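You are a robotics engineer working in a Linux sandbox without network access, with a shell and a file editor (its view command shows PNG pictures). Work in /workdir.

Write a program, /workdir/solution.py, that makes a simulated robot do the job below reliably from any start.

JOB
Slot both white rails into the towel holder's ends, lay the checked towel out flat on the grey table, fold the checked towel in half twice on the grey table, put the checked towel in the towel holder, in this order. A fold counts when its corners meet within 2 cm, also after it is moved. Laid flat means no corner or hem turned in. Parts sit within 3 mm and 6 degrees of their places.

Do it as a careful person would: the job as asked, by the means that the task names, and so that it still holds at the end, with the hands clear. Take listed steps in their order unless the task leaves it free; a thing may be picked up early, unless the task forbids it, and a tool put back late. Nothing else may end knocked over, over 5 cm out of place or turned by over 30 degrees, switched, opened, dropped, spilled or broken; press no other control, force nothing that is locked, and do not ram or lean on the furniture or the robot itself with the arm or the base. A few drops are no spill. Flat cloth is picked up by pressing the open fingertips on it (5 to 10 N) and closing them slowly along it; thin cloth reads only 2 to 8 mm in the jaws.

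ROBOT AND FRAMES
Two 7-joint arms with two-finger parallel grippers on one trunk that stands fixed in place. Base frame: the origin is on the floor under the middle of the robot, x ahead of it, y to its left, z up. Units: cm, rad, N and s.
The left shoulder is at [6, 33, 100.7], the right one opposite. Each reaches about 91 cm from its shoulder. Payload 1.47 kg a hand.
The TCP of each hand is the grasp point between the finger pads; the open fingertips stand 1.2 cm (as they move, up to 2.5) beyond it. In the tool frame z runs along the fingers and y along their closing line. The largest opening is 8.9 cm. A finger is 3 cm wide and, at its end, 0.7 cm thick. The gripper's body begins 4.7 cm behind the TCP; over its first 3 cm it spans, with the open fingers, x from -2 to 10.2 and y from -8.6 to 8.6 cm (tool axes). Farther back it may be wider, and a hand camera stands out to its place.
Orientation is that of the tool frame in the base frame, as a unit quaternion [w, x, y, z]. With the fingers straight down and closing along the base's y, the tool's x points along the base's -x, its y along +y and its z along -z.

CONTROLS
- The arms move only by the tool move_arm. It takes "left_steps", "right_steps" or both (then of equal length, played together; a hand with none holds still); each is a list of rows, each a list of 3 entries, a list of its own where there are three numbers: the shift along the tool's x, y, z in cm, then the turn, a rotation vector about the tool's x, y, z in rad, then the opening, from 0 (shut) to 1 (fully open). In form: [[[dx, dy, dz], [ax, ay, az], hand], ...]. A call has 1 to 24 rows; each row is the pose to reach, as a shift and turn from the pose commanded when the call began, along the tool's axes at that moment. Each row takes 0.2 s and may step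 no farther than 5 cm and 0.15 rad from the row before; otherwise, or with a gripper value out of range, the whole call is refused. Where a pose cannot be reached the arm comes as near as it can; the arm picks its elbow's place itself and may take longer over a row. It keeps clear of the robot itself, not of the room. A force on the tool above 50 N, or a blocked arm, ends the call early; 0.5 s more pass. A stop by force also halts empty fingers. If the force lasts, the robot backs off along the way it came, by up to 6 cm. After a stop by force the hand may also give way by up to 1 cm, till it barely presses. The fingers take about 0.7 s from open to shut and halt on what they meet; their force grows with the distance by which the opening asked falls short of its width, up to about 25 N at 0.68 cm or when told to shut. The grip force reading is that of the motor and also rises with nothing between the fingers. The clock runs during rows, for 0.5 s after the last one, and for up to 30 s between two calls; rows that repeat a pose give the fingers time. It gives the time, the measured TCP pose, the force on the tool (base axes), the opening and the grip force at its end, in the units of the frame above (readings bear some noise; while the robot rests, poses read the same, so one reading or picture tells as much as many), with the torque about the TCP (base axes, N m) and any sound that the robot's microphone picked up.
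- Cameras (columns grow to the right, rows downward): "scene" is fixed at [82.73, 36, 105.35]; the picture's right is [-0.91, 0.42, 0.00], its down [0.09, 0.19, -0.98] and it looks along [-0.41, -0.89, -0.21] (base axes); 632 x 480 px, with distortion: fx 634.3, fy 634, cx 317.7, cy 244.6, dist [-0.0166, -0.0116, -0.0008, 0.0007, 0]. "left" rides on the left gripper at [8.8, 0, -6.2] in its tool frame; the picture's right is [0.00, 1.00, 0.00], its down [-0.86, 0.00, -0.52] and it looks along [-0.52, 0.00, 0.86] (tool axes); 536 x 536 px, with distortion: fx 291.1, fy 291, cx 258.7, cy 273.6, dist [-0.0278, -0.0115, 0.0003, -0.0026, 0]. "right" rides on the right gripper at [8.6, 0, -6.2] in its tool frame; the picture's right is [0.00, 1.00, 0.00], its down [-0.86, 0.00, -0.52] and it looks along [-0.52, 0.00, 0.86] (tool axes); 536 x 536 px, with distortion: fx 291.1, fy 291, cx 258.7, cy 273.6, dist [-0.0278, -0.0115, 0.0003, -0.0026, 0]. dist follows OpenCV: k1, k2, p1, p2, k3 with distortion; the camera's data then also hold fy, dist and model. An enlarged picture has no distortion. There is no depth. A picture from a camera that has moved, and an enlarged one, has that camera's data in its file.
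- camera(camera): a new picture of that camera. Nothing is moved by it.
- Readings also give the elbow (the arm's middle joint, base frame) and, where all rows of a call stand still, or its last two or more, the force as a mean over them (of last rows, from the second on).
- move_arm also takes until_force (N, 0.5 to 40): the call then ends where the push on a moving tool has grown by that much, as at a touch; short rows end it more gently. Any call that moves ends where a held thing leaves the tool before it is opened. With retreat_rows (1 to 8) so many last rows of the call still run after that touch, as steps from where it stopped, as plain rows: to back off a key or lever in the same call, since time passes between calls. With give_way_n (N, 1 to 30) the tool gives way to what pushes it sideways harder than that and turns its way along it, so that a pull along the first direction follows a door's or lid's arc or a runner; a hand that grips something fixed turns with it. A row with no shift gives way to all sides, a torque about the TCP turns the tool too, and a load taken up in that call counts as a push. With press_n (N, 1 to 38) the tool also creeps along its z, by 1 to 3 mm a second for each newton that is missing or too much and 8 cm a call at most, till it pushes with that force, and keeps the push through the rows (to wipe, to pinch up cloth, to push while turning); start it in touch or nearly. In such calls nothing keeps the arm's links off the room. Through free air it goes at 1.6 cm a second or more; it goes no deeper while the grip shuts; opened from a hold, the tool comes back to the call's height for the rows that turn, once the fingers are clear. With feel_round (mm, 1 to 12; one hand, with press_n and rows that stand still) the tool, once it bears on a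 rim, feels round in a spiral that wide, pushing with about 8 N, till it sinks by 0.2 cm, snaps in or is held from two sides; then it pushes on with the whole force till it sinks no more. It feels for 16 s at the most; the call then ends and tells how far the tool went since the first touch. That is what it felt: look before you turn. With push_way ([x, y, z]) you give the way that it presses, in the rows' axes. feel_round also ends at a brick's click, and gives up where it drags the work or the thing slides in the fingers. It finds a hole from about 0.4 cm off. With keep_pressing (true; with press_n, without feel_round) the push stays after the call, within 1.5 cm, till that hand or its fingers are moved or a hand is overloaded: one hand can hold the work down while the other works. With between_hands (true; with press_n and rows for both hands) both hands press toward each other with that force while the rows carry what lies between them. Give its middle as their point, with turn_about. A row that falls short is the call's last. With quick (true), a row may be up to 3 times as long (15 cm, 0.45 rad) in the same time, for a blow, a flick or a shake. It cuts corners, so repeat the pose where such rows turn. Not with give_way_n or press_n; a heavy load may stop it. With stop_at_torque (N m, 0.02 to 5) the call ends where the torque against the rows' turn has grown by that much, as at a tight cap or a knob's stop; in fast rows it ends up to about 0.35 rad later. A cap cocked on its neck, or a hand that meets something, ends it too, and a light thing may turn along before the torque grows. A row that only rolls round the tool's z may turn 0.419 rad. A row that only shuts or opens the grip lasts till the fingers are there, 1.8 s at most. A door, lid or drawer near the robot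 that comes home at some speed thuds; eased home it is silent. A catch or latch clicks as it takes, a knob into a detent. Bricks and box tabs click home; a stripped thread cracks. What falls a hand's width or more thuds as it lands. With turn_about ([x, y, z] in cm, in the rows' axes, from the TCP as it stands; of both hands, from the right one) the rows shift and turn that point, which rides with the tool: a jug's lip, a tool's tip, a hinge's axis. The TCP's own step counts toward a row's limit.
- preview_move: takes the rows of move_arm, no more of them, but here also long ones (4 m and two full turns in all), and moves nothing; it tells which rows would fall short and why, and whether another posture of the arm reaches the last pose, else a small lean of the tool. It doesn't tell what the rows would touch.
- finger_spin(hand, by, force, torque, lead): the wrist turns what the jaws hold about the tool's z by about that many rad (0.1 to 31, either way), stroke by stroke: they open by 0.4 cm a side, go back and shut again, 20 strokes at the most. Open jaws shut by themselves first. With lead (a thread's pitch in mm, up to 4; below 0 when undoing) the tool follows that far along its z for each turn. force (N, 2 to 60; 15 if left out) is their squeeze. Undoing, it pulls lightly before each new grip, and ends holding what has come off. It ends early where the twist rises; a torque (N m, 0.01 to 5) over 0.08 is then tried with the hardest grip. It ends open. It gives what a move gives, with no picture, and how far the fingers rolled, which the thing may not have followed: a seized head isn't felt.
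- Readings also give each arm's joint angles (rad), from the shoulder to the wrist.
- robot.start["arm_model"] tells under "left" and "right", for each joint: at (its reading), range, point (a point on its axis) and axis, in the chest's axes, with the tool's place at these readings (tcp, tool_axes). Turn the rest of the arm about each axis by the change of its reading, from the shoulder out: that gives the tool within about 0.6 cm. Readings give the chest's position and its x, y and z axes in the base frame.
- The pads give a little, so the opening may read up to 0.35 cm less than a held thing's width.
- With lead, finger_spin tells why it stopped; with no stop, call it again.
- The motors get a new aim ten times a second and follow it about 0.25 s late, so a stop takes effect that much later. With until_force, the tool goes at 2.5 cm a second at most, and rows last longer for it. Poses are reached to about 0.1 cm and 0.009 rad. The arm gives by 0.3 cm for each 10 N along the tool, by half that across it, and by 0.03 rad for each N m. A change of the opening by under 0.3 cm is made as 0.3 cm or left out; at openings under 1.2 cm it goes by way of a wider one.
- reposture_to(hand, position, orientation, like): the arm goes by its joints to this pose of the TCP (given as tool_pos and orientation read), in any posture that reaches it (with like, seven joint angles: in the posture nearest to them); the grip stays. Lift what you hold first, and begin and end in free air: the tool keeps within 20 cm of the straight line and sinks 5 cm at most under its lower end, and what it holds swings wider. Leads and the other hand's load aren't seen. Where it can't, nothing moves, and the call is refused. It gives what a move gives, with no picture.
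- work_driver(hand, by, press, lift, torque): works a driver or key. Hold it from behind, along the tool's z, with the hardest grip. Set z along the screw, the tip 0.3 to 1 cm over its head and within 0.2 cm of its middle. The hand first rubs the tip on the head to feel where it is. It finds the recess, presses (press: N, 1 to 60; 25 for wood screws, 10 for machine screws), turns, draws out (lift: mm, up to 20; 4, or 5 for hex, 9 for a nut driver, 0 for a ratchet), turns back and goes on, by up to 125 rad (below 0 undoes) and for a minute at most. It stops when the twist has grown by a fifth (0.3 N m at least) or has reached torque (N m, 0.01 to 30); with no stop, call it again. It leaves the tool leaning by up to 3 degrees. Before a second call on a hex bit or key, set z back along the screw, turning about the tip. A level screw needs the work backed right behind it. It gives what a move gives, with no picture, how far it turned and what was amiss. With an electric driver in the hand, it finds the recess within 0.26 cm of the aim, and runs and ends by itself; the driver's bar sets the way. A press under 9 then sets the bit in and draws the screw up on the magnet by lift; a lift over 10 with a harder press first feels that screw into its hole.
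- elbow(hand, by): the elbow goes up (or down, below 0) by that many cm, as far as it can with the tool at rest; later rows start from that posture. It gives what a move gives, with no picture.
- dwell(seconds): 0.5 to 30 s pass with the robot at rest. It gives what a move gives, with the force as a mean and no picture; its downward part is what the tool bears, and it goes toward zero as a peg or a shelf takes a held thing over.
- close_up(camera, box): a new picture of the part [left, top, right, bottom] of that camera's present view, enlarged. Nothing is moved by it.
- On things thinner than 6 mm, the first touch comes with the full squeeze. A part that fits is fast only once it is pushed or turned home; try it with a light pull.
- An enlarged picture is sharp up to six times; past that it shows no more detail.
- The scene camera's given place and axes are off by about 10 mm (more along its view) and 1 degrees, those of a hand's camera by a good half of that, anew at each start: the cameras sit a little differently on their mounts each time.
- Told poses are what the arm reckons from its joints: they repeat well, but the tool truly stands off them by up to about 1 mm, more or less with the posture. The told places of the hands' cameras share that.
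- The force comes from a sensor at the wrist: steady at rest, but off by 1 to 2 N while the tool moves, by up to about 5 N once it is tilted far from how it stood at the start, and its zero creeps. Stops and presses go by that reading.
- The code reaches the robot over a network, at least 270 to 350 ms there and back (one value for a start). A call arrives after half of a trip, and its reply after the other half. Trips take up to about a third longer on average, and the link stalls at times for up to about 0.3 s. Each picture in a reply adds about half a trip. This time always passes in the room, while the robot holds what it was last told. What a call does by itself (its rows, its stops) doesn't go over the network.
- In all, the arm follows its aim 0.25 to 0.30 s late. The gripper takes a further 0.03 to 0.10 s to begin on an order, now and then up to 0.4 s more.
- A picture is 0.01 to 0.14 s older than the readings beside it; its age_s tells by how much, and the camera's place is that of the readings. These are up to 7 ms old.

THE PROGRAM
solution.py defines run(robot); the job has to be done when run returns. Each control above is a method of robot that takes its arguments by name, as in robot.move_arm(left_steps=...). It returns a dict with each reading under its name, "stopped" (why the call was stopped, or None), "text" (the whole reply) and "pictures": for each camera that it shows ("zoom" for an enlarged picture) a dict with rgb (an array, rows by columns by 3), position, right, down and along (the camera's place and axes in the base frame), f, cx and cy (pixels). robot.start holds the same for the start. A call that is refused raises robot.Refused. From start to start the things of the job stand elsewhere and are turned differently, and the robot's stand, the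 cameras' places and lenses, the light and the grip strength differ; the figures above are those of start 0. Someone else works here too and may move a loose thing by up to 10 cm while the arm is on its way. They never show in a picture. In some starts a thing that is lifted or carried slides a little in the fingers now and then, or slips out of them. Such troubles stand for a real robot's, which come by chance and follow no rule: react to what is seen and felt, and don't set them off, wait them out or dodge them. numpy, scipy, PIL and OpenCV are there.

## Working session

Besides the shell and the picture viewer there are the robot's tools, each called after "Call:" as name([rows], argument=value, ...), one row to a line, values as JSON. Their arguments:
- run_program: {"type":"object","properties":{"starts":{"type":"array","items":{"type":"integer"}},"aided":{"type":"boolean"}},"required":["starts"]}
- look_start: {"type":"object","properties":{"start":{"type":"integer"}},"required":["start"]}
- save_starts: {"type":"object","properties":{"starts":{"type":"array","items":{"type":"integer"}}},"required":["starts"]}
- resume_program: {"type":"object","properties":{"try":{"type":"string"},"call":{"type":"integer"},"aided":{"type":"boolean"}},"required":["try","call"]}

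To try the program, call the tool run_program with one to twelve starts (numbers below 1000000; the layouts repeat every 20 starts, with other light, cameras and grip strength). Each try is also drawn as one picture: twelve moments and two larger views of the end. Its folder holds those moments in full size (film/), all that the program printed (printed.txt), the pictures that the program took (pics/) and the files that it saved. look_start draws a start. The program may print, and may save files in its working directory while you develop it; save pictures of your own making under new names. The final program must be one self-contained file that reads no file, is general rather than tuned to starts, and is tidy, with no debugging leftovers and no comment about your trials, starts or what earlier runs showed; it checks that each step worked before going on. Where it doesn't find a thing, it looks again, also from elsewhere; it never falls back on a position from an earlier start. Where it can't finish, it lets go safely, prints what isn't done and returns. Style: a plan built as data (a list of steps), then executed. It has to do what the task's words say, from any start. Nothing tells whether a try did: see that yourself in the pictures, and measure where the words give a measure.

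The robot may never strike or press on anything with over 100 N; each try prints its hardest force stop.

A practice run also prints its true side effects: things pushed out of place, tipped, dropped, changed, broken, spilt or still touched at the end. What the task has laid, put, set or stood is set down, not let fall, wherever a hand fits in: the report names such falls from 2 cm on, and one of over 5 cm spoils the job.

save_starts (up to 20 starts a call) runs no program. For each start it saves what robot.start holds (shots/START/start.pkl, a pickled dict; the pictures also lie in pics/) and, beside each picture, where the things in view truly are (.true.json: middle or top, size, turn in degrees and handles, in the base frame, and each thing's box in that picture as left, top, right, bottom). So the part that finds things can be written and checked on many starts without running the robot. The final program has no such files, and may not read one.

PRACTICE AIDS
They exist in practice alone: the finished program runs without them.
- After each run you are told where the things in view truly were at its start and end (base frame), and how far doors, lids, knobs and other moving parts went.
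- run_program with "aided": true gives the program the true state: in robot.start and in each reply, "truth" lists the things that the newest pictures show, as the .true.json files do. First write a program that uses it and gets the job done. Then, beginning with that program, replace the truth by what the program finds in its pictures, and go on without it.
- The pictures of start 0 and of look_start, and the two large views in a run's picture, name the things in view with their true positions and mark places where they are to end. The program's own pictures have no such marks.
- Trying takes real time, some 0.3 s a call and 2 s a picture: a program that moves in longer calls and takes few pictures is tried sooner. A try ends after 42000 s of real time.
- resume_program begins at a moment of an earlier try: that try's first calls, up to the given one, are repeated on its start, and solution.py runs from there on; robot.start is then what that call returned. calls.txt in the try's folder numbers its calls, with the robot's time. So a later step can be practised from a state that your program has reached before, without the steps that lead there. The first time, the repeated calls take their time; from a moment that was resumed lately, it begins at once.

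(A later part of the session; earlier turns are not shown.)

View /workdir/runs/059_start209/film.png

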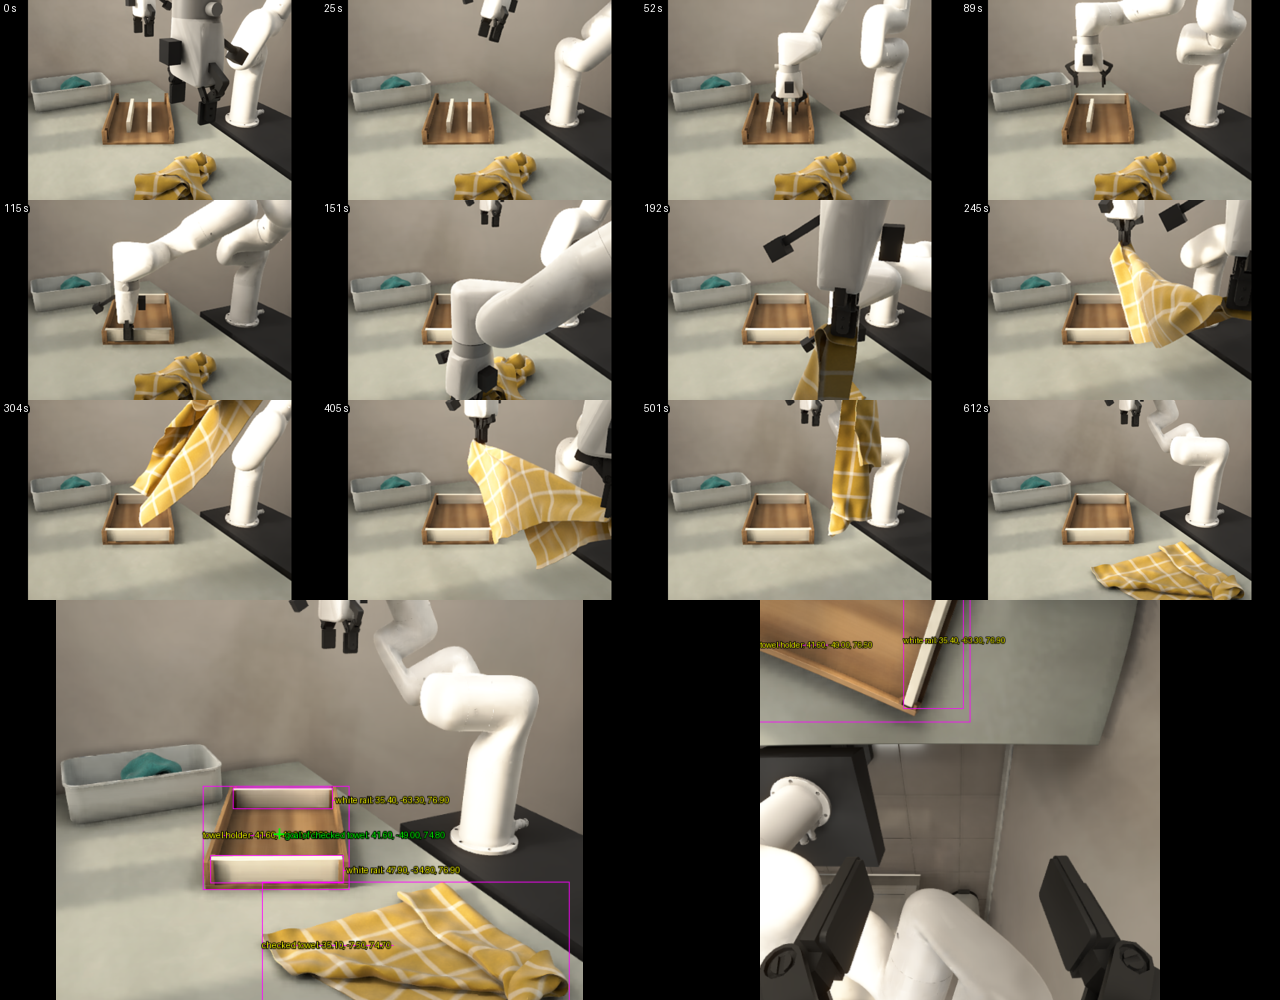

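```bash
cd /workdir; wc -l src/*
```

```text
    76 src/00_head.py
   213 src/10_arms.py
   141 src/20_view.py
   288 src/30_holder.py
   299 src/40_rails.py
   243 src/50_cloth.py
   413 src/60_towel.py
   191 src/70_folds.py
    92 src/90_plan.py
  1956 total
```

```bash
cd /workdir; cat src/00_head.py src/10_arms.py
```

```text
"""Slot two rails into a towel holder, spread a towel, fold it twice and lay it in the holder.

Lengths are in cm, angles in rad, forces in N; places are in the robot's base frame.
"""
import collections
import contextlib
import itertools
import math
from dataclasses import dataclass, replace
from functools import partial
from typing import Callable

import cv2
import numpy as np
from scipy import ndimage, optimize
from scipy.spatial.transform import Rotation

PI = math.pi
HANDS = ("left", "right")
TABLE_Z = 74.0


class Trouble(Exception):
    """A step did not go as planned."""


class Slipped(Trouble):
    """A hand has lost what it held."""


class Missed(Trouble):
    """The jaws have shut without what they were to take."""


class OutOfReach(Trouble):
    """An arm has stopped short of its pose."""


def unit(v):
    v = np.asarray(v, float)
    return v / np.linalg.norm(v)


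def heading(angle):
    return np.array([math.cos(angle), math.sin(angle)])


def angle_of(v):
    return math.atan2(v[1], v[0])


def left_of(v):
    return np.array([-v[1], v[0]])


def at_height(xy, z):
    xy = np.asarray(xy, float)[..., :2]
    return np.concatenate([xy, np.full(xy.shape[:-1] + (1,), float(z))], axis=-1)


def nearest_turn(angle, near, period=PI):
    """The angle, give or take whole periods, that lies closest to near."""
    return angle + period * round((near - angle) / period)


def excess(value, least, most):
    """How far a value lies outside a range."""
    return abs(value - np.clip(value, least, most))


def rectangle(centre, angle, length, width):
    along = heading(angle)
    signs = np.array([[1, 1], [-1, 1], [-1, -1], [1, -1]]) / 2
    return np.asarray(centre)[:2] + signs[:, :1] * length * along + signs[:, 1:] * width * left_of(along)


# ---------------------------------------------------------------- arms

SHOULDER = {"left": np.array([6.0, 33.0, 100.7]), "right": np.array([6.0, -33.0, 100.7])}
WRIST_BACK, WRIST_ASIDE, WRIST_RANGE = 24.68, 7.6, 63.8
FULL_GAP, FINGER_WIDTH, FINGER_THICKNESS = 8.89, 3.0, 0.7
ROWS_PER_CALL = 24
ROW_TURN = 0.135


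def orientation(yaw, lean=(0.0, 0.0)):
    """Tool axes with the fingers down, turned by yaw and then leant toward the given (x, y).

    At yaw 0 the jaws close along y and the camera is on the robot's side.
    """
    tip = Rotation.from_rotvec([lean[1], -lean[0], 0.0])
    return (tip * Rotation.from_euler("z", yaw)).as_matrix() @ np.diag([-1.0, 1.0, -1.0])


def outward(hand, pos):
    return unit(np.asarray(pos)[:2] - SHOULDER[hand][:2])


def easy_yaw(hand, pos):
    """The yaw in the middle of the wrist's range."""
    return angle_of(outward(hand, pos)) + PI


def closing_yaw(hand, pos, line):
    """The easier of the two yaws that close the jaws along this line."""
    return nearest_turn(angle_of(line) - PI / 2, easy_yaw(hand, pos))


def stretch(hand, pos, axes):
    """How far the wrist is from the shoulder in this pose."""
    span = np.asarray(pos) - WRIST_BACK * axes[:, 2] - SHOULDER[hand]
    along = span @ axes[:, 2]
    return math.hypot(along, math.sqrt(max(span @ span - along**2, 0.0)) - WRIST_ASIDE)


def lean_to_reach(hand, pos, lean=(0.0, 0.0), way=None, limit=WRIST_RANGE):
    """The given lean, with as little added along way (default: outward) as brings pos into reach."""
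    out = outward(hand, pos)
    way = out if way is None else unit(way) * math.copysign(1.0, np.dot(way, out))
    lean = np.asarray(lean, float)
    amounts = np.arange(0.0, 1.8, 0.01)
    spans = []
    for amount in amounts:
        spans.append(stretch(hand, pos, orientation(0.0, lean + amount * way)))
        if spans[-1] <= limit:
            break
    return lean + amounts[int(np.argmin(spans))] * way


def tip_length(gap):
    """How far the fingertips stand beyond the TCP at this opening."""
    return 2.5 - 0.0155 * gap**2


@dataclass
class Aim:
    """Where a hand is to go. A yaw or gap of None stays as it is."""
    pos: np.ndarray
    yaw: float = None
    gap: float = None
    lean: tuple = (0.0, 0.0)

    @classmethod
    def of(cls, pos, axes):
        fingers = axes[:, 2]
        sideways = np.linalg.norm(fingers[:2])
        lean = fingers[:2] * math.atan2(sideways, -fingers[2]) / max(sideways, 1e-9)
        turn = orientation(0.0, lean).T @ axes
        return cls(pos, -math.atan2(turn[1, 0], turn[0, 0]), None, lean)


def fingertips_at(hand, point, yaw, gap=None, lean=(0.0, 0.0)):
    """The pose that has the fingertips over this point, with their lowest edge at its height.

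    Near the table the hand leans for reach across its closing line, so that both fingers stay level.
    """
    pos, length = np.asarray(point, float) + [0, 0, 2.5], tip_length(gap or 0.0)
    half_size = np.array([FINGER_WIDTH / 2, (gap or 0.0) / 2 + FINGER_THICKNESS])
    low = point[2] < TABLE_Z + 10 and abs(heading(yaw) @ outward(hand, pos)) > 0.5
    for _ in range(3):
        full_lean = lean_to_reach(hand, pos, lean, heading(yaw) if low else None)
        axes = orientation(yaw, full_lean)
        pos = point - length * axes[:, 2] + [0, 0, half_size @ abs(axes[2, :2])]
    return Aim(pos, yaw, gap, full_lean)


PARKED = {"left": Aim(np.array([28.0, 38.0, 108.0]), PI, FULL_GAP),
          "right": Aim(np.array([21.0, -66.0, 108.0]), PI, FULL_GAP)}


class Arms:
    """Moves the hands along straight legs and keeps their latest readings."""

    def __init__(self, robot):
        self.robot = robot
        self.readings = dict(robot.start)
        self.gap = {hand: self.width(hand) for hand in HANDS}
        self.holding = set()

    def call(self, control, **arguments):
        try:
            reply = getattr(self.robot, control)(**arguments)
        except self.robot.Refused as refusal:
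            raise Trouble(f"{control} was refused: {refusal}") from refusal
        if control != "preview_move":
            self.readings.update(reply)
        return reply

    def pos(self, hand):
        return np.array(self.readings[hand + "_tool_pos"], float)

    def axes(self, hand):
        w, x, y, z = self.readings[hand + "_orientation"]
        return Rotation.from_quat([x, y, z, w]).as_matrix()

    def width(self, hand):
        return self.readings[hand + "_gripper_width"]

    def force(self, hand):
        return np.array(self.readings[hand + "_wrist_force"], float)

    def here(self, hand):
        """The present pose as an Aim."""
        aim = Aim.of(self.pos(hand), self.axes(hand))
        roll = self.readings[hand + "_joint angles"][6] * (1 if hand == "left" else -1)
        return replace(aim, yaw=nearest_turn(aim.yaw, easy_yaw(hand, aim.pos) + roll, 2 * PI), gap=self.gap[hand])

    def _frames(self, legs, step):
        """Poses, one for each row, that lead through the legs; a leg maps hands to Aims."""
        last = {hand: self.here(hand) for leg in legs for hand in leg}
        frames = []
        for leg in legs:
            goal = dict(last)
            for hand, aim in leg.items():
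                pos = np.asarray(aim.pos, float)
                yaw = last[hand].yaw if aim.yaw is None else aim.yaw
                goal[hand] = Aim(pos, nearest_turn(yaw, easy_yaw(hand, pos), 2 * PI),
                                 last[hand].gap if aim.gap is None else aim.gap, lean_to_reach(hand, pos, aim.lean))
            count = max(max(np.linalg.norm(goal[hand].pos - last[hand].pos) / step,
                            math.hypot(goal[hand].yaw - last[hand].yaw,
                                       np.linalg.norm(goal[hand].lean - last[hand].lean)) / ROW_TURN, 1)
                        for hand in goal)
            while True:
                part = [{hand: self._between(hand, last[hand], goal[hand], share) for hand in goal}
                        for share in np.linspace(0, 1, math.ceil(count) + 1)]
                turns = [Rotation.from_matrix(a[hand][1].T @ b[hand][1]).magnitude()
                         for a, b in zip(part, part[1:]) for hand in goal]
                if max(turns) <= ROW_TURN or count > 150:
                    break
                count *= 1.15
            frames += part[1:]
            last = goal
        return frames

    @staticmethod
    def _between(hand, start, end, share):
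        pos = start.pos + share * (end.pos - start.pos)
        lean = lean_to_reach(hand, pos, start.lean + share * (end.lean - start.lean), limit=WRIST_RANGE + 0.7)
        return pos, orientation(start.yaw + share * (end.yaw - start.yaw), lean), end.gap

    def _rows(self, frames):
        rows = {}
        for hand in frames[0]:
            pos, axes = self.pos(hand), self.axes(hand)
            rows[hand + "_steps"] = [
                [(axes.T @ (p - pos)).tolist(), Rotation.from_matrix(axes.T @ r).as_rotvec().tolist(),
                 float(np.clip(gap / FULL_GAP, 0, 1))] for p, r, gap in (frame[hand] for frame in frames)]
        return rows

    def play(self, frames, **options):
        """Runs the frames. True if they all ran, False if a touch that was asked for ended them."""
        while frames:
            part, frames = frames[:ROWS_PER_CALL], frames[ROWS_PER_CALL:]
            reply = self.call("move_arm", **self._rows(part), **options)
            self.gap.update({hand: frame[2] for hand, frame in part[-1].items()})
            stopped = reply["stopped"]
            if stopped and "left the tool" in stopped:
                if any(f"{hand} hand" in stopped for hand in self.holding):
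                    raise Slipped(stopped)
                away = [sum(np.linalg.norm(f[hand][0] - self.pos(hand)) +
                            10 * np.linalg.norm(f[hand][1] - self.axes(hand)) for hand in f) for f in part]
                frames = part[int(np.argmin(away)):] + frames
            elif stopped and "until_force" in options and "limit" not in stopped:
                return False
            elif stopped:
                raise Trouble(stopped)
            elif "out of reach" in reply["text"]:
                if any(np.linalg.norm(f[0] - self.pos(hand)) > 1.0 for hand, f in part[-1].items()):
                    raise OutOfReach(next(line for line in reply["text"].splitlines() if "out of reach" in line))
        return True

    def go(self, *legs, step=4.5, rest=0, **options):
        """Moves through the legs, at most step a row, then rests for so many rows."""
        frames = self._frames(legs, step)
        return self.play(frames + frames[-1:] * rest, **options)

    def can_go(self, *legs):
        frames = self._frames(legs, 4.5)
        keep = np.unique(np.linspace(0, len(frames) - 1, ROWS_PER_CALL).round().astype(int))
        return "every row is in reach" in self.call("preview_move", **self._rows([frames[i] for i in keep]))

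    def shifted(self, hand, shift, gap=None):
        here = self.here(hand)
        return replace(here, pos=here.pos + shift, gap=gap)

    def fingertips(self, hand):
        return self.pos(hand) + tip_length(self.width(hand)) * self.axes(hand)[:, 2]
```

```bash
cd /workdir; cat src/20_view.py src/30_holder.py
```

```text
# ---------------------------------------------------------------- pictures

LENS = np.array([8.6, 0.0, -6.4])
CLEAR_TILT = 0.27
CLEAR_WAY = np.array([-math.sin(CLEAR_TILT), 0.0, math.cos(CLEAR_TILT)])


def tone(colours):
    red, green, blue = np.moveaxis(np.log(colours + 4.0), -1, 0)
    return np.stack([red - green, green - blue, green], axis=-1)


class View:
    """A picture of a hand camera. mount (a turn and a shift in the camera's axes) corrects its stated place."""

    def __init__(self, picture, mount, hand_open=True):
        self.hand_open = hand_open
        self.rgb = np.asarray(picture["rgb"])
        self.mount = mount
        self.stated_place = np.array(picture["position"], float)
        self.stated_axes = np.array([picture["right"], picture["down"], picture["along"]], float).T
        self.focal = np.array([picture["f"], picture.get("fy", picture["f"])], float)
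        self.middle = np.array([picture["cx"], picture["cy"]], float)
        self.dist = np.array(picture.get("dist", np.zeros(5)), float)
        tones = tone(self.rgb[:int(self.middle[1]):4, ::4].astype(np.float32)).reshape(-1, 3)
        pale = tones[(tones[:, 0] < 0.13) & (abs(tones[:, 1] - 0.1) < 0.17) & (tones[:, 2] > 4.4)]
        self.table_tone = np.median(pale if len(pale) else tones, axis=0)

    def pose(self, mount=None):
        mount = self.mount if mount is None else mount
        return (self.stated_place + self.stated_axes @ mount[3:],
                self.stated_axes @ Rotation.from_rotvec(mount[:3]).as_matrix())

    def project(self, points, mount=None):
        place, axes = self.pose(mount)
        local = (points - place) @ axes
        x, y = np.moveaxis(np.clip(local[..., :2] / np.maximum(local[..., 2:], 1e-3), -1.3, 1.3), -1, 0)
        k1, k2, p1, p2, k3 = self.dist
        r2 = x * x + y * y
        scale = 1 + r2 * (k1 + r2 * (k2 + r2 * k3))
        bent = np.stack([x * scale + 2 * p1 * x * y + p2 * (r2 + 2 * x * x),
                         y * scale + p1 * (r2 + 2 * y * y) + 2 * p2 * x * y], axis=-1)
        return bent * self.focal + self.middle

    def clear(self, pixels):
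        """Which pixels lie inside the picture and beside the hand."""
        height, width = self.rgb.shape[:2]
        x, y = np.moveaxis((pixels - self.middle) / self.focal, -1, 0)
        inside = (pixels > 2).all(-1) & (pixels[..., 0] < width - 3) & (pixels[..., 1] < height - 3)
        beside = abs(x) < 0.27 if self.hand_open else (abs(x) < 0.14) | (abs(x) > 0.42)
        return inside & ((y < 0.13) | (beside & (y < 0.62)))

    def colours(self, pixels):
        pixels = pixels.astype(np.float32)
        return cv2.remap(self.rgb.astype(np.float32), pixels[..., 0], pixels[..., 1], cv2.INTER_LINEAR,
                         borderMode=cv2.BORDER_REPLICATE)

    def tones(self, points):
        """Redness, yellowness and lightness against the table at a grid of points, and which are in view."""
        pixels = self.project(points)
        return tone(self.colours(pixels)) - self.table_tone, self.clear(pixels)


class Eye:
    """The right hand's camera."""

    def __init__(self, arms):
        self.arms = arms
        self.mount = np.zeros(6)

    def snap(self):
        picture = self.arms.call("camera", camera="right")["pictures"]["right"]
        return View(picture, self.mount, self.arms.width("right") > 8)

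    @staticmethod
    def aim_at(target, distance, yaw):
        """A pose that has the target amid the clear part of the picture, as steeply as the arm can."""
        for slant in np.arange(0.0, 1.0, 0.05):
            lean = -CLEAR_TILT * heading(yaw) + slant * outward("right", target)
            axes = orientation(yaw, lean)
            pos = np.asarray(target) - axes @ (distance * CLEAR_WAY + LENS)
            if stretch("right", pos, axes) <= WRIST_RANGE:
                break
        return Aim(pos, yaw, FULL_GAP, lean)

    def look(self, target, distance, yaw=PI / 2):
        """A picture of the target, from as near to the chosen pose as the arm comes."""
        with contextlib.suppress(OutOfReach):
            self.arms.go({"right": self.aim_at(at_height(target, TABLE_Z), distance, yaw)}, rest=1)
        return self.snap()


class Chart:
    """A square grid over the table, for pictures redrawn as if from straight above. Rows run along x."""

    def __init__(self, centre, half, cell):
        self.cell = cell
        self.origin = np.asarray(centre, float)[:2] - half
        self.size = int(2 * half / cell) + 1
        self.points = self.origin + cell * np.moveaxis(np.indices((self.size, self.size)), 0, -1)

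    def draw(self, view, z=TABLE_Z):
        return view.tones(at_height(self.points, z))

    def place(self, pixels):
        """Table coordinates of OpenCV points."""
        return self.origin + self.cell * np.asarray(pixels, float)[..., ::-1]

    def pixel(self, points):
        return ((np.asarray(points, float)[..., :2] - self.origin) / self.cell)[..., ::-1]

    def disc(self, radius):
        size = 2 * max(1, round(radius / self.cell)) + 1
        return cv2.getStructuringElement(cv2.MORPH_ELLIPSE, (size, size))

    def tidy(self, mask, close, clean):
        """The mask with gaps up to one radius closed and specks up to the other removed."""
        mask = cv2.morphologyEx(mask.astype(np.uint8), cv2.MORPH_CLOSE, self.disc(close))
        return cv2.morphologyEx(mask, cv2.MORPH_OPEN, self.disc(clean)) > 0

    def grown(self, mask, radius):
        return cv2.dilate(mask.astype(np.uint8), self.disc(radius)) > 0

    def patches(self, mask, least_area):
        """The connected parts of a mask, largest first."""
        labels, count = ndimage.label(mask)
        areas = np.bincount(labels.ravel(), minlength=count + 1)[1:] * self.cell**2
        return [labels == k + 1 for k in np.argsort(-areas) if areas[k] >= least_area]

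    def box_round(self, mask):
        """Centre, direction of the long side, length and width of the least rectangle round a mask."""
        corners = cv2.boxPoints(cv2.minAreaRect(self.points[mask].astype(np.float32))).astype(float)
        short, long = sorted([corners[1] - corners[0], corners[2] - corners[1]], key=np.linalg.norm)
        return corners.mean(0), angle_of(long), np.linalg.norm(long), np.linalg.norm(short)

    def fill(self, polygon):
        mask = np.zeros((self.size, self.size), np.uint8)
        cv2.fillPoly(mask, [np.int32(np.round(self.pixel(polygon) * 16))], 1, shift=4)
        return mask > 0


# ---------------------------------------------------------------- seeing the holder and the rails

HOLDER_SIZE = np.array([34.0, 23.0, 5.0])
BOARD = 0.8
FLOOR_Z, RIM_Z = TABLE_Z + BOARD, TABLE_Z + HOLDER_SIZE[2]
SLOT_OFFSET, SLOT_WIDTH, RIB = 15.6, 1.8, 0.4
RAIL_SIZE, RAIL_ROUNDING = np.array([21.2, 1.4, 4.2]), 0.13
MOUNT_SPREAD = np.array([0.01, 0.01, 0.01, 0.5, 0.5, 0.8])
BOX_EDGES = [(a, a | bit) for a in range(8) for bit in (1, 2, 4) if not a & bit]
BOX_CORNERS = np.array([[(k >> axis & 1) - 0.5 for axis in range(3)] for k in range(8)])


FIXED = (0.0,) * 6
ON_TABLE = (1.0, 1.0, 0.0, 0.0, 0.0, 0.1)
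CLOSE_BY = (0.5, 0.5, 0.2, 0.003, 0.003, 0.02)
IN_JAWS = (1.0, 0.2, 0.5, 0.0, 0.05, 0.0)
FALLEN = (1.0, 1.0, 1.0, 0.03, 0.1, 0.1)


@dataclass
class Body:
    """A rigid thing made of boxes, each a middle and a size in the thing's own axes.

    The thing reaches by rounding beyond its boxes. play tells how freely it may be shifted along and
    turned about its axes to fit a picture.
    """
    boxes: list
    white: bool
    centre: np.ndarray
    axes: np.ndarray
    rounding: float = 0.0
    play: tuple = ON_TABLE

    @property
    def angle(self):
        return angle_of(self.axes[:, 0])

    def moved(self, change):
        return replace(self, centre=self.to_world(change[:3]),
                       axes=self.axes @ Rotation.from_rotvec(change[3:]).as_matrix())

    def to_world(self, local):
        return self.centre + np.asarray(local) @ self.axes.T

    def to_local(self, points):
        return (np.asarray(points) - self.centre) @ self.axes

    def depth(self, origin, rays):
        """How far along each ray the thing is met, or infinity."""
        start, rays = self.to_local(origin), rays @ self.axes + 1e-12
        nearest = np.full(len(rays), np.inf)
        for middle, size in self.boxes:
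            one, other = (middle - size / 2 - start) / rays, (middle + size / 2 - start) / rays
            enter, leave = np.minimum(one, other).max(1), np.maximum(one, other).min(1)
            nearest = np.where((enter < leave) & (enter > 0), np.minimum(nearest, enter), nearest)
        return nearest

    def edge_points(self, spacing):
        """Points along the edges and the edges' directions there, in the thing's own axes."""
        points, ways = [], []
        for middle, size in self.boxes:
            corners = middle + BOX_CORNERS * size
            for a, b in BOX_EDGES:
                span = corners[b] - corners[a]
                count = max(5, int(np.linalg.norm(span) / spacing))
                points.append(corners[a] + span * np.linspace(0, 1, count + 2)[1:-1, None])
                ways.append(np.tile(unit(span), (count, 1)))
        return np.concatenate(points), np.concatenate(ways)


def level_axes(angle):
    return Rotation.from_euler("z", angle).as_matrix()


def holder_at(centre, angle):
    length, width, height = HOLDER_SIZE
    boxes = [([0, 0, BOARD / 2], [length, width, BOARD])]
    for side in (1, -1):
        boxes.append(([0, side * (width - BOARD) / 2, height / 2], [length, BOARD, height]))
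        for end in (1, -1):
            boxes.append(([end * (SLOT_OFFSET + (SLOT_WIDTH + RIB) / 2), side * (width - 3 * BOARD) / 2, height / 2],
                          [RIB, BOARD, height]))
    return Body(list(np.array(boxes, float)), False, at_height(centre, TABLE_Z), level_axes(angle))


def rail_at(centre, angle, ground=FLOOR_Z):
    return Body([(np.zeros(3), RAIL_SIZE - 2 * RAIL_ROUNDING)], True, at_height(centre, ground + RAIL_SIZE[2] / 2),
                level_axes(angle), RAIL_ROUNDING)


def rail_in_slot(holder, end):
    return rail_at(holder.to_world([end * SLOT_OFFSET, 0, 0]), holder.angle + PI / 2)


def is_wood(tones):
    red, yellow = tones[..., 0], tones[..., 1]
    return (red > 0.12) & (yellow > 0.05) & (yellow < 1.6 * red)


def spot_holder(view, near):
    """A rough pose of the holder, or None."""
    chart = Chart(near, 50, 0.4)
    tones, seen = chart.draw(view, TABLE_Z + 2.5)
    wood = ndimage.binary_fill_holes(chart.tidy(chart.tidy(is_wood(tones) & seen, 0.4, 0.8), 2.8, 0.4))
    patches = chart.patches(chart.tidy(wood, 0.4, 3.0), 150)
    return holder_at(*chart.box_round(patches[0])[:2]) if patches else None


def locate_holder(view, rough):
    """The holder fitted to a picture, and the share of its outline found.

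    A slotted rail hides the end of the floor, so the lengthwise place is first taken from the walls' tops.
    """
    holder = fit_bodies([view], [rough], view.mount, reaches=(16, 8))[0][0]
    along = np.arange(-22, 22.01, 0.1)
    tops = [[(x, side * (HOLDER_SIZE[1] - BOARD) / 2, HOLDER_SIZE[2]) for x in along] for side in (1, -1)]
    tones, seen = view.tones(holder.to_world(tops))
    wooden = np.where(seen, np.clip(tones[..., 0] / 0.1 - 1, -1, 1), 0).sum(0)
    shift = max(np.arange(-3.5, 3.51, 0.1), key=lambda x: wooden[abs(along - x) < HOLDER_SIZE[0] / 2].sum())
    bodies, _, shares = fit_bodies([view], [holder.moved([shift, 0, 0, 0, 0, 0])], view.mount, reaches=(4, 2, 2))
    return bodies[0], shares[0]


def is_seated(view, holder, end):
    """Whether a rail is down in this slot: its inner face shows pale, and its outline is in place."""
    home = rail_in_slot(holder, end)
    face = np.array([[(along, end * RAIL_SIZE[1] / 2, up) for along in range(-9, 10)] for up in (-1.2, 0, 1.2)])
    floor = [[(x, y, BOARD) for x in range(-14, 15, 2)] for y in range(-9, 10, 2)]
    face_hue, floor_hue = (paleness(view.colours(view.project(points)))
                           for points in (home.to_world(face), holder.to_world(floor)))
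    covered = np.mean(face_hue > np.percentile(floor_hue, 30) + 0.07)
    bodies, _, shares = fit_bodies([view], [home, replace(holder, play=FIXED)], view.mount, reaches=(4, 2))
    log("  end", end, covered, np.median(face_hue), np.percentile(floor_hue, 30), shares[0], home.to_local(bodies[0].centre), math.degrees(bodies[0].angle - home.angle))
    return (covered > 0.3 and shares[0] > 0.55 and np.linalg.norm(bodies[0].centre - home.centre) < 0.4 and
            abs(nearest_turn(bodies[0].angle - home.angle, 0)) < 0.025)


def spot_rails(view, holder, filled=()):
    """Rough poses of the loose rails in and about the holder: bright bars, sought in every direction."""
    chart = Chart(holder.centre, 34, 0.25)
    tones, seen = chart.draw(view, FLOOR_Z + RAIL_SIZE[2] - 0.5)
    blue = tones[..., 2] - tones[..., 1]
    wood = is_wood(tones) & seen
    if not wood.any():
        return []
    inside = chart.fill(rectangle(holder.centre, holder.angle, HOLDER_SIZE[0] + 6, HOLDER_SIZE[1]))
    levels = [min(np.median(blue[wood]), -0.2), 0.0, max(np.percentile(blue[inside & seen], 98), 0.2)]
    white = np.where(seen, np.interp(blue, levels, [0, 0.55, 1]), 0.55).astype(np.float32)
    for end in filled:
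        inside &= ~chart.fill(rectangle(rail_in_slot(holder, end).centre, holder.angle, 5, HOLDER_SIZE[1]))
    stencil = Chart((0, 0), 13, chart.cell)
    shapes = list(itertools.product(holder.angle + np.radians(np.arange(0, 180, 3)), RAIL_SIZE[1:]))
    scores = []
    for angle, width in shapes:
        bar = stencil.fill(rectangle((0, 0), angle, RAIL_SIZE[0], width))
        tips = stencil.fill(rectangle((0, 0), angle, RAIL_SIZE[0] + 2, width)) & ~bar
        flanks = [stencil.fill(rectangle(side * (width / 2 + 1.4) * left_of(heading(angle)), angle, RAIL_SIZE[0], 1.4))
                  for side in (1, -1)]
        bar, tips, *flanks = (cv2.filter2D(white, -1, np.float32(part / part.sum())) for part in [bar, tips] + flanks)
        scores.append((bar - 0.85 * np.maximum(*flanks) - 0.15 * np.minimum(*flanks) - 0.1 * tips) * inside)
    scores, rails = np.array(scores), []
    while len(rails) + len(filled) < 2 and scores.max() > 0.2:
        k, row, column = np.unravel_index(scores.argmax(), scores.shape)
        log("  spotted", float(scores.max()), shapes[k][1])
        rails.append(rail_at(chart.points[row, column], shapes[k][0]))
        scores[:, chart.fill(rectangle(rails[-1].centre, shapes[k][0], 2 * RAIL_SIZE[0], 5.0))] = 0
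    return rails


def resting_poses(view, rough):
    """How a rail spotted in this picture may rest: on edge or on its side, each end on the floor or propped up."""
    lens = view.pose()[0]
    rays = rough.to_world(RAIL_SIZE * [[0.5, 0, 0.4], [-0.5, 0, 0.4]]) - lens
    for roll, height in ((0.0, RAIL_SIZE[2]), (-PI / 2, RAIL_SIZE[1])):
        for props in ((0, 0), (0, 4.2), (4.2, 0), (0, 2), (2, 0), (4.2, 4.2)):
            tops = lens + rays * ((FLOOR_Z + height + np.array(props) - lens[2]) / rays[:, 2])[:, None]
            along = unit(tops[0] - tops[1])
            axes = level_axes(angle_of(along)) @ Rotation.from_euler("xy", [roll, -math.asin(along[2])]).as_matrix()
            yield replace(rough, centre=tops.mean(0) - [0, 0, height / 2], axes=axes, play=FALLEN)


def locate_rail(views, rough, others):
    """The pose of a loose rail that fits the pictures best, and the share of its outline found."""
    best, best_share = None, 0.0
    for guess in resting_poses(views[0], rough):
        bodies, _, shares = fit_bodies(views, [guess] + others, views[0].mount, reaches=(14, 7, 3, 2))
        log("  guess", shares[0], others[-1].to_local(bodies[0].centre), bodies[0].axes[2])
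        if shares[0] > best_share:
            best, best_share = bodies[0], shares[0]
        if best_share > 0.85:
            break
    return best, best_share


def paleness(colours, black=30):
    """High for white and grey, low for wood and for what is darker than black."""
    return colours[..., 2] / (colours[..., 0] + black)


def find_steps(colours, by_hue, black):
    """Where each row of colours steps from dark or wooden to pale, and whether it does."""
    if by_hue:
        profiles = 200 * paleness(ndimage.gaussian_filter1d(colours, 3.0, axis=1), black)
    else:
        change = colours[:, -6:].mean(1) - colours[:, :6].mean(1)
        profiles = np.einsum("ijk,ik->ij", colours, change) / (np.linalg.norm(change, axis=1, keepdims=True) + 1)
        profiles *= (paleness(colours[:, -6:].mean(1), black) > paleness(colours[:, :6].mean(1), black) + 0.06)[:, None]
    slopes = ndimage.gaussian_filter1d(profiles, 3.0, order=1)
    peaks = slopes[:, 8:-8].argmax(1) + 8
    before, top, after = (slopes[np.arange(len(peaks)), peaks + k] for k in (-1, 0, 1))
    return (peaks + 0.5 * (before - after) / np.minimum(before - 2 * top + after, -1e-6),
            (top > 0.8) & (top >= before) & (top >= after))


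def match_edges(view, mount, bodies, reach):
    """Finds, within reach pixels of where the bodies' outlines should be, where they are in the picture.

    Gives for each body its outline points (own axes), the pixels found, the outline's normals there,
    and the number of points that were sought.
    """
    place, _ = view.pose(mount)
    offsets = np.arange(-reach - 2, reach + 2.01, 0.25)
    matches = []
    for body in bodies:
        local, ways = body.edge_points(0.6)
        points, ways = body.to_world(local), ways @ body.axes.T
        rays = points - place
        aside = np.cross(rays, ways)
        aside *= (np.linalg.norm(rays, axis=1) / view.focal[0] / (np.linalg.norm(aside, axis=1) + 1e-9))[:, None]

        def pale_at(shift):
            depths = np.array([other.depth(place, rays + shift * aside) for other in bodies])
            whites = np.array([other.white for other in bodies])[depths.argmin(0)]
            return np.where(np.isinf(depths.min(0)), 1.0, whites)

        rise = pale_at(0.05) - pale_at(-0.05)
        hidden = np.min([other.depth(place, rays) for other in bodies], axis=0) < 0.999
        pixels = view.project(points, mount)
        usable = (rise != 0) & (rise == pale_at(2.5) - pale_at(-2.5)) & ~hidden & view.clear(pixels)
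        if not usable.any():
            matches.append((local[:0], pixels[:0], pixels[:0], 0))
            continue
        tangents = view.project(points + 0.1 * ways, mount) - pixels
        normals = tangents[:, ::-1] * [-1, 1] / (np.linalg.norm(tangents, axis=1, keepdims=True) + 1e-9)
        normals *= np.sign(np.sum(normals * (view.project(points + aside, mount) - pixels), 1) * rise)[:, None]
        local, pixels, normals = local[usable], pixels[usable], normals[usable]
        rim = view.project(points + body.rounding * aside / np.linalg.norm(aside, axis=1, keepdims=True), mount)
        bulge = abs(np.sum((rim[usable] - pixels) * normals, 1))
        lines = pixels[:, None] + (offsets - bulge[:, None])[..., None] * normals[:, None]
        shifts, good = find_steps(view.colours(lines), reach > 2, 30 if body.white else 3)
        matches.append((local[good], (pixels + (offsets[0] + 0.25 * shifts[:, None]) * normals)[good], normals[good], len(local)))
    return matches


def fit_bodies(views, bodies, mount, calibrate=False, reaches=(8, 4, 2, 2)):
    """Shifts and turns the bodies on the table till their outlines fit the pictures.

    With calibrate, the camera's mount is fitted too. Gives the bodies, the mount, and for each body the
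    share of its outline that was found in its place.
    """
    scale = np.concatenate([body.play for body in bodies] + [MOUNT_SPREAD * calibrate])
    free = scale > 0
    for reach in reaches:
        matches = [match_edges(view, mount, bodies, reach) for view in views]

        def unpack(values):
            changes = np.zeros(len(scale))
            changes[free] = values * scale[free]
            return [body.moved(change) for body, change in zip(bodies, changes.reshape(-1, 6))], mount + changes[-6:]

        def misses(values):
            moved, trial = unpack(values)
            return [np.concatenate([np.sum((view.project(body.to_world(found[k][0]), trial) - found[k][1]) *
                                           found[k][2], 1) for view, found in zip(views, matches)])
                    for k, body in enumerate(moved)]

        def cost(values):
            miss = np.concatenate(misses(values))
            return np.concatenate([miss / (1 + (8 * miss / reach)**2)**0.25, 0.2 * reach * values,
                                   math.sqrt(2 * reach) * unpack(values)[1] / MOUNT_SPREAD])

        values = optimize.least_squares(cost, np.zeros(free.sum()), max_nfev=20).x
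        shares = [np.sum(abs(miss) < 1.4) / max(12, sum(found[k][3] for found in matches))
                  for k, miss in enumerate(misses(values))]
        bodies, mount = unpack(values)
    return bodies, mount, shares
```

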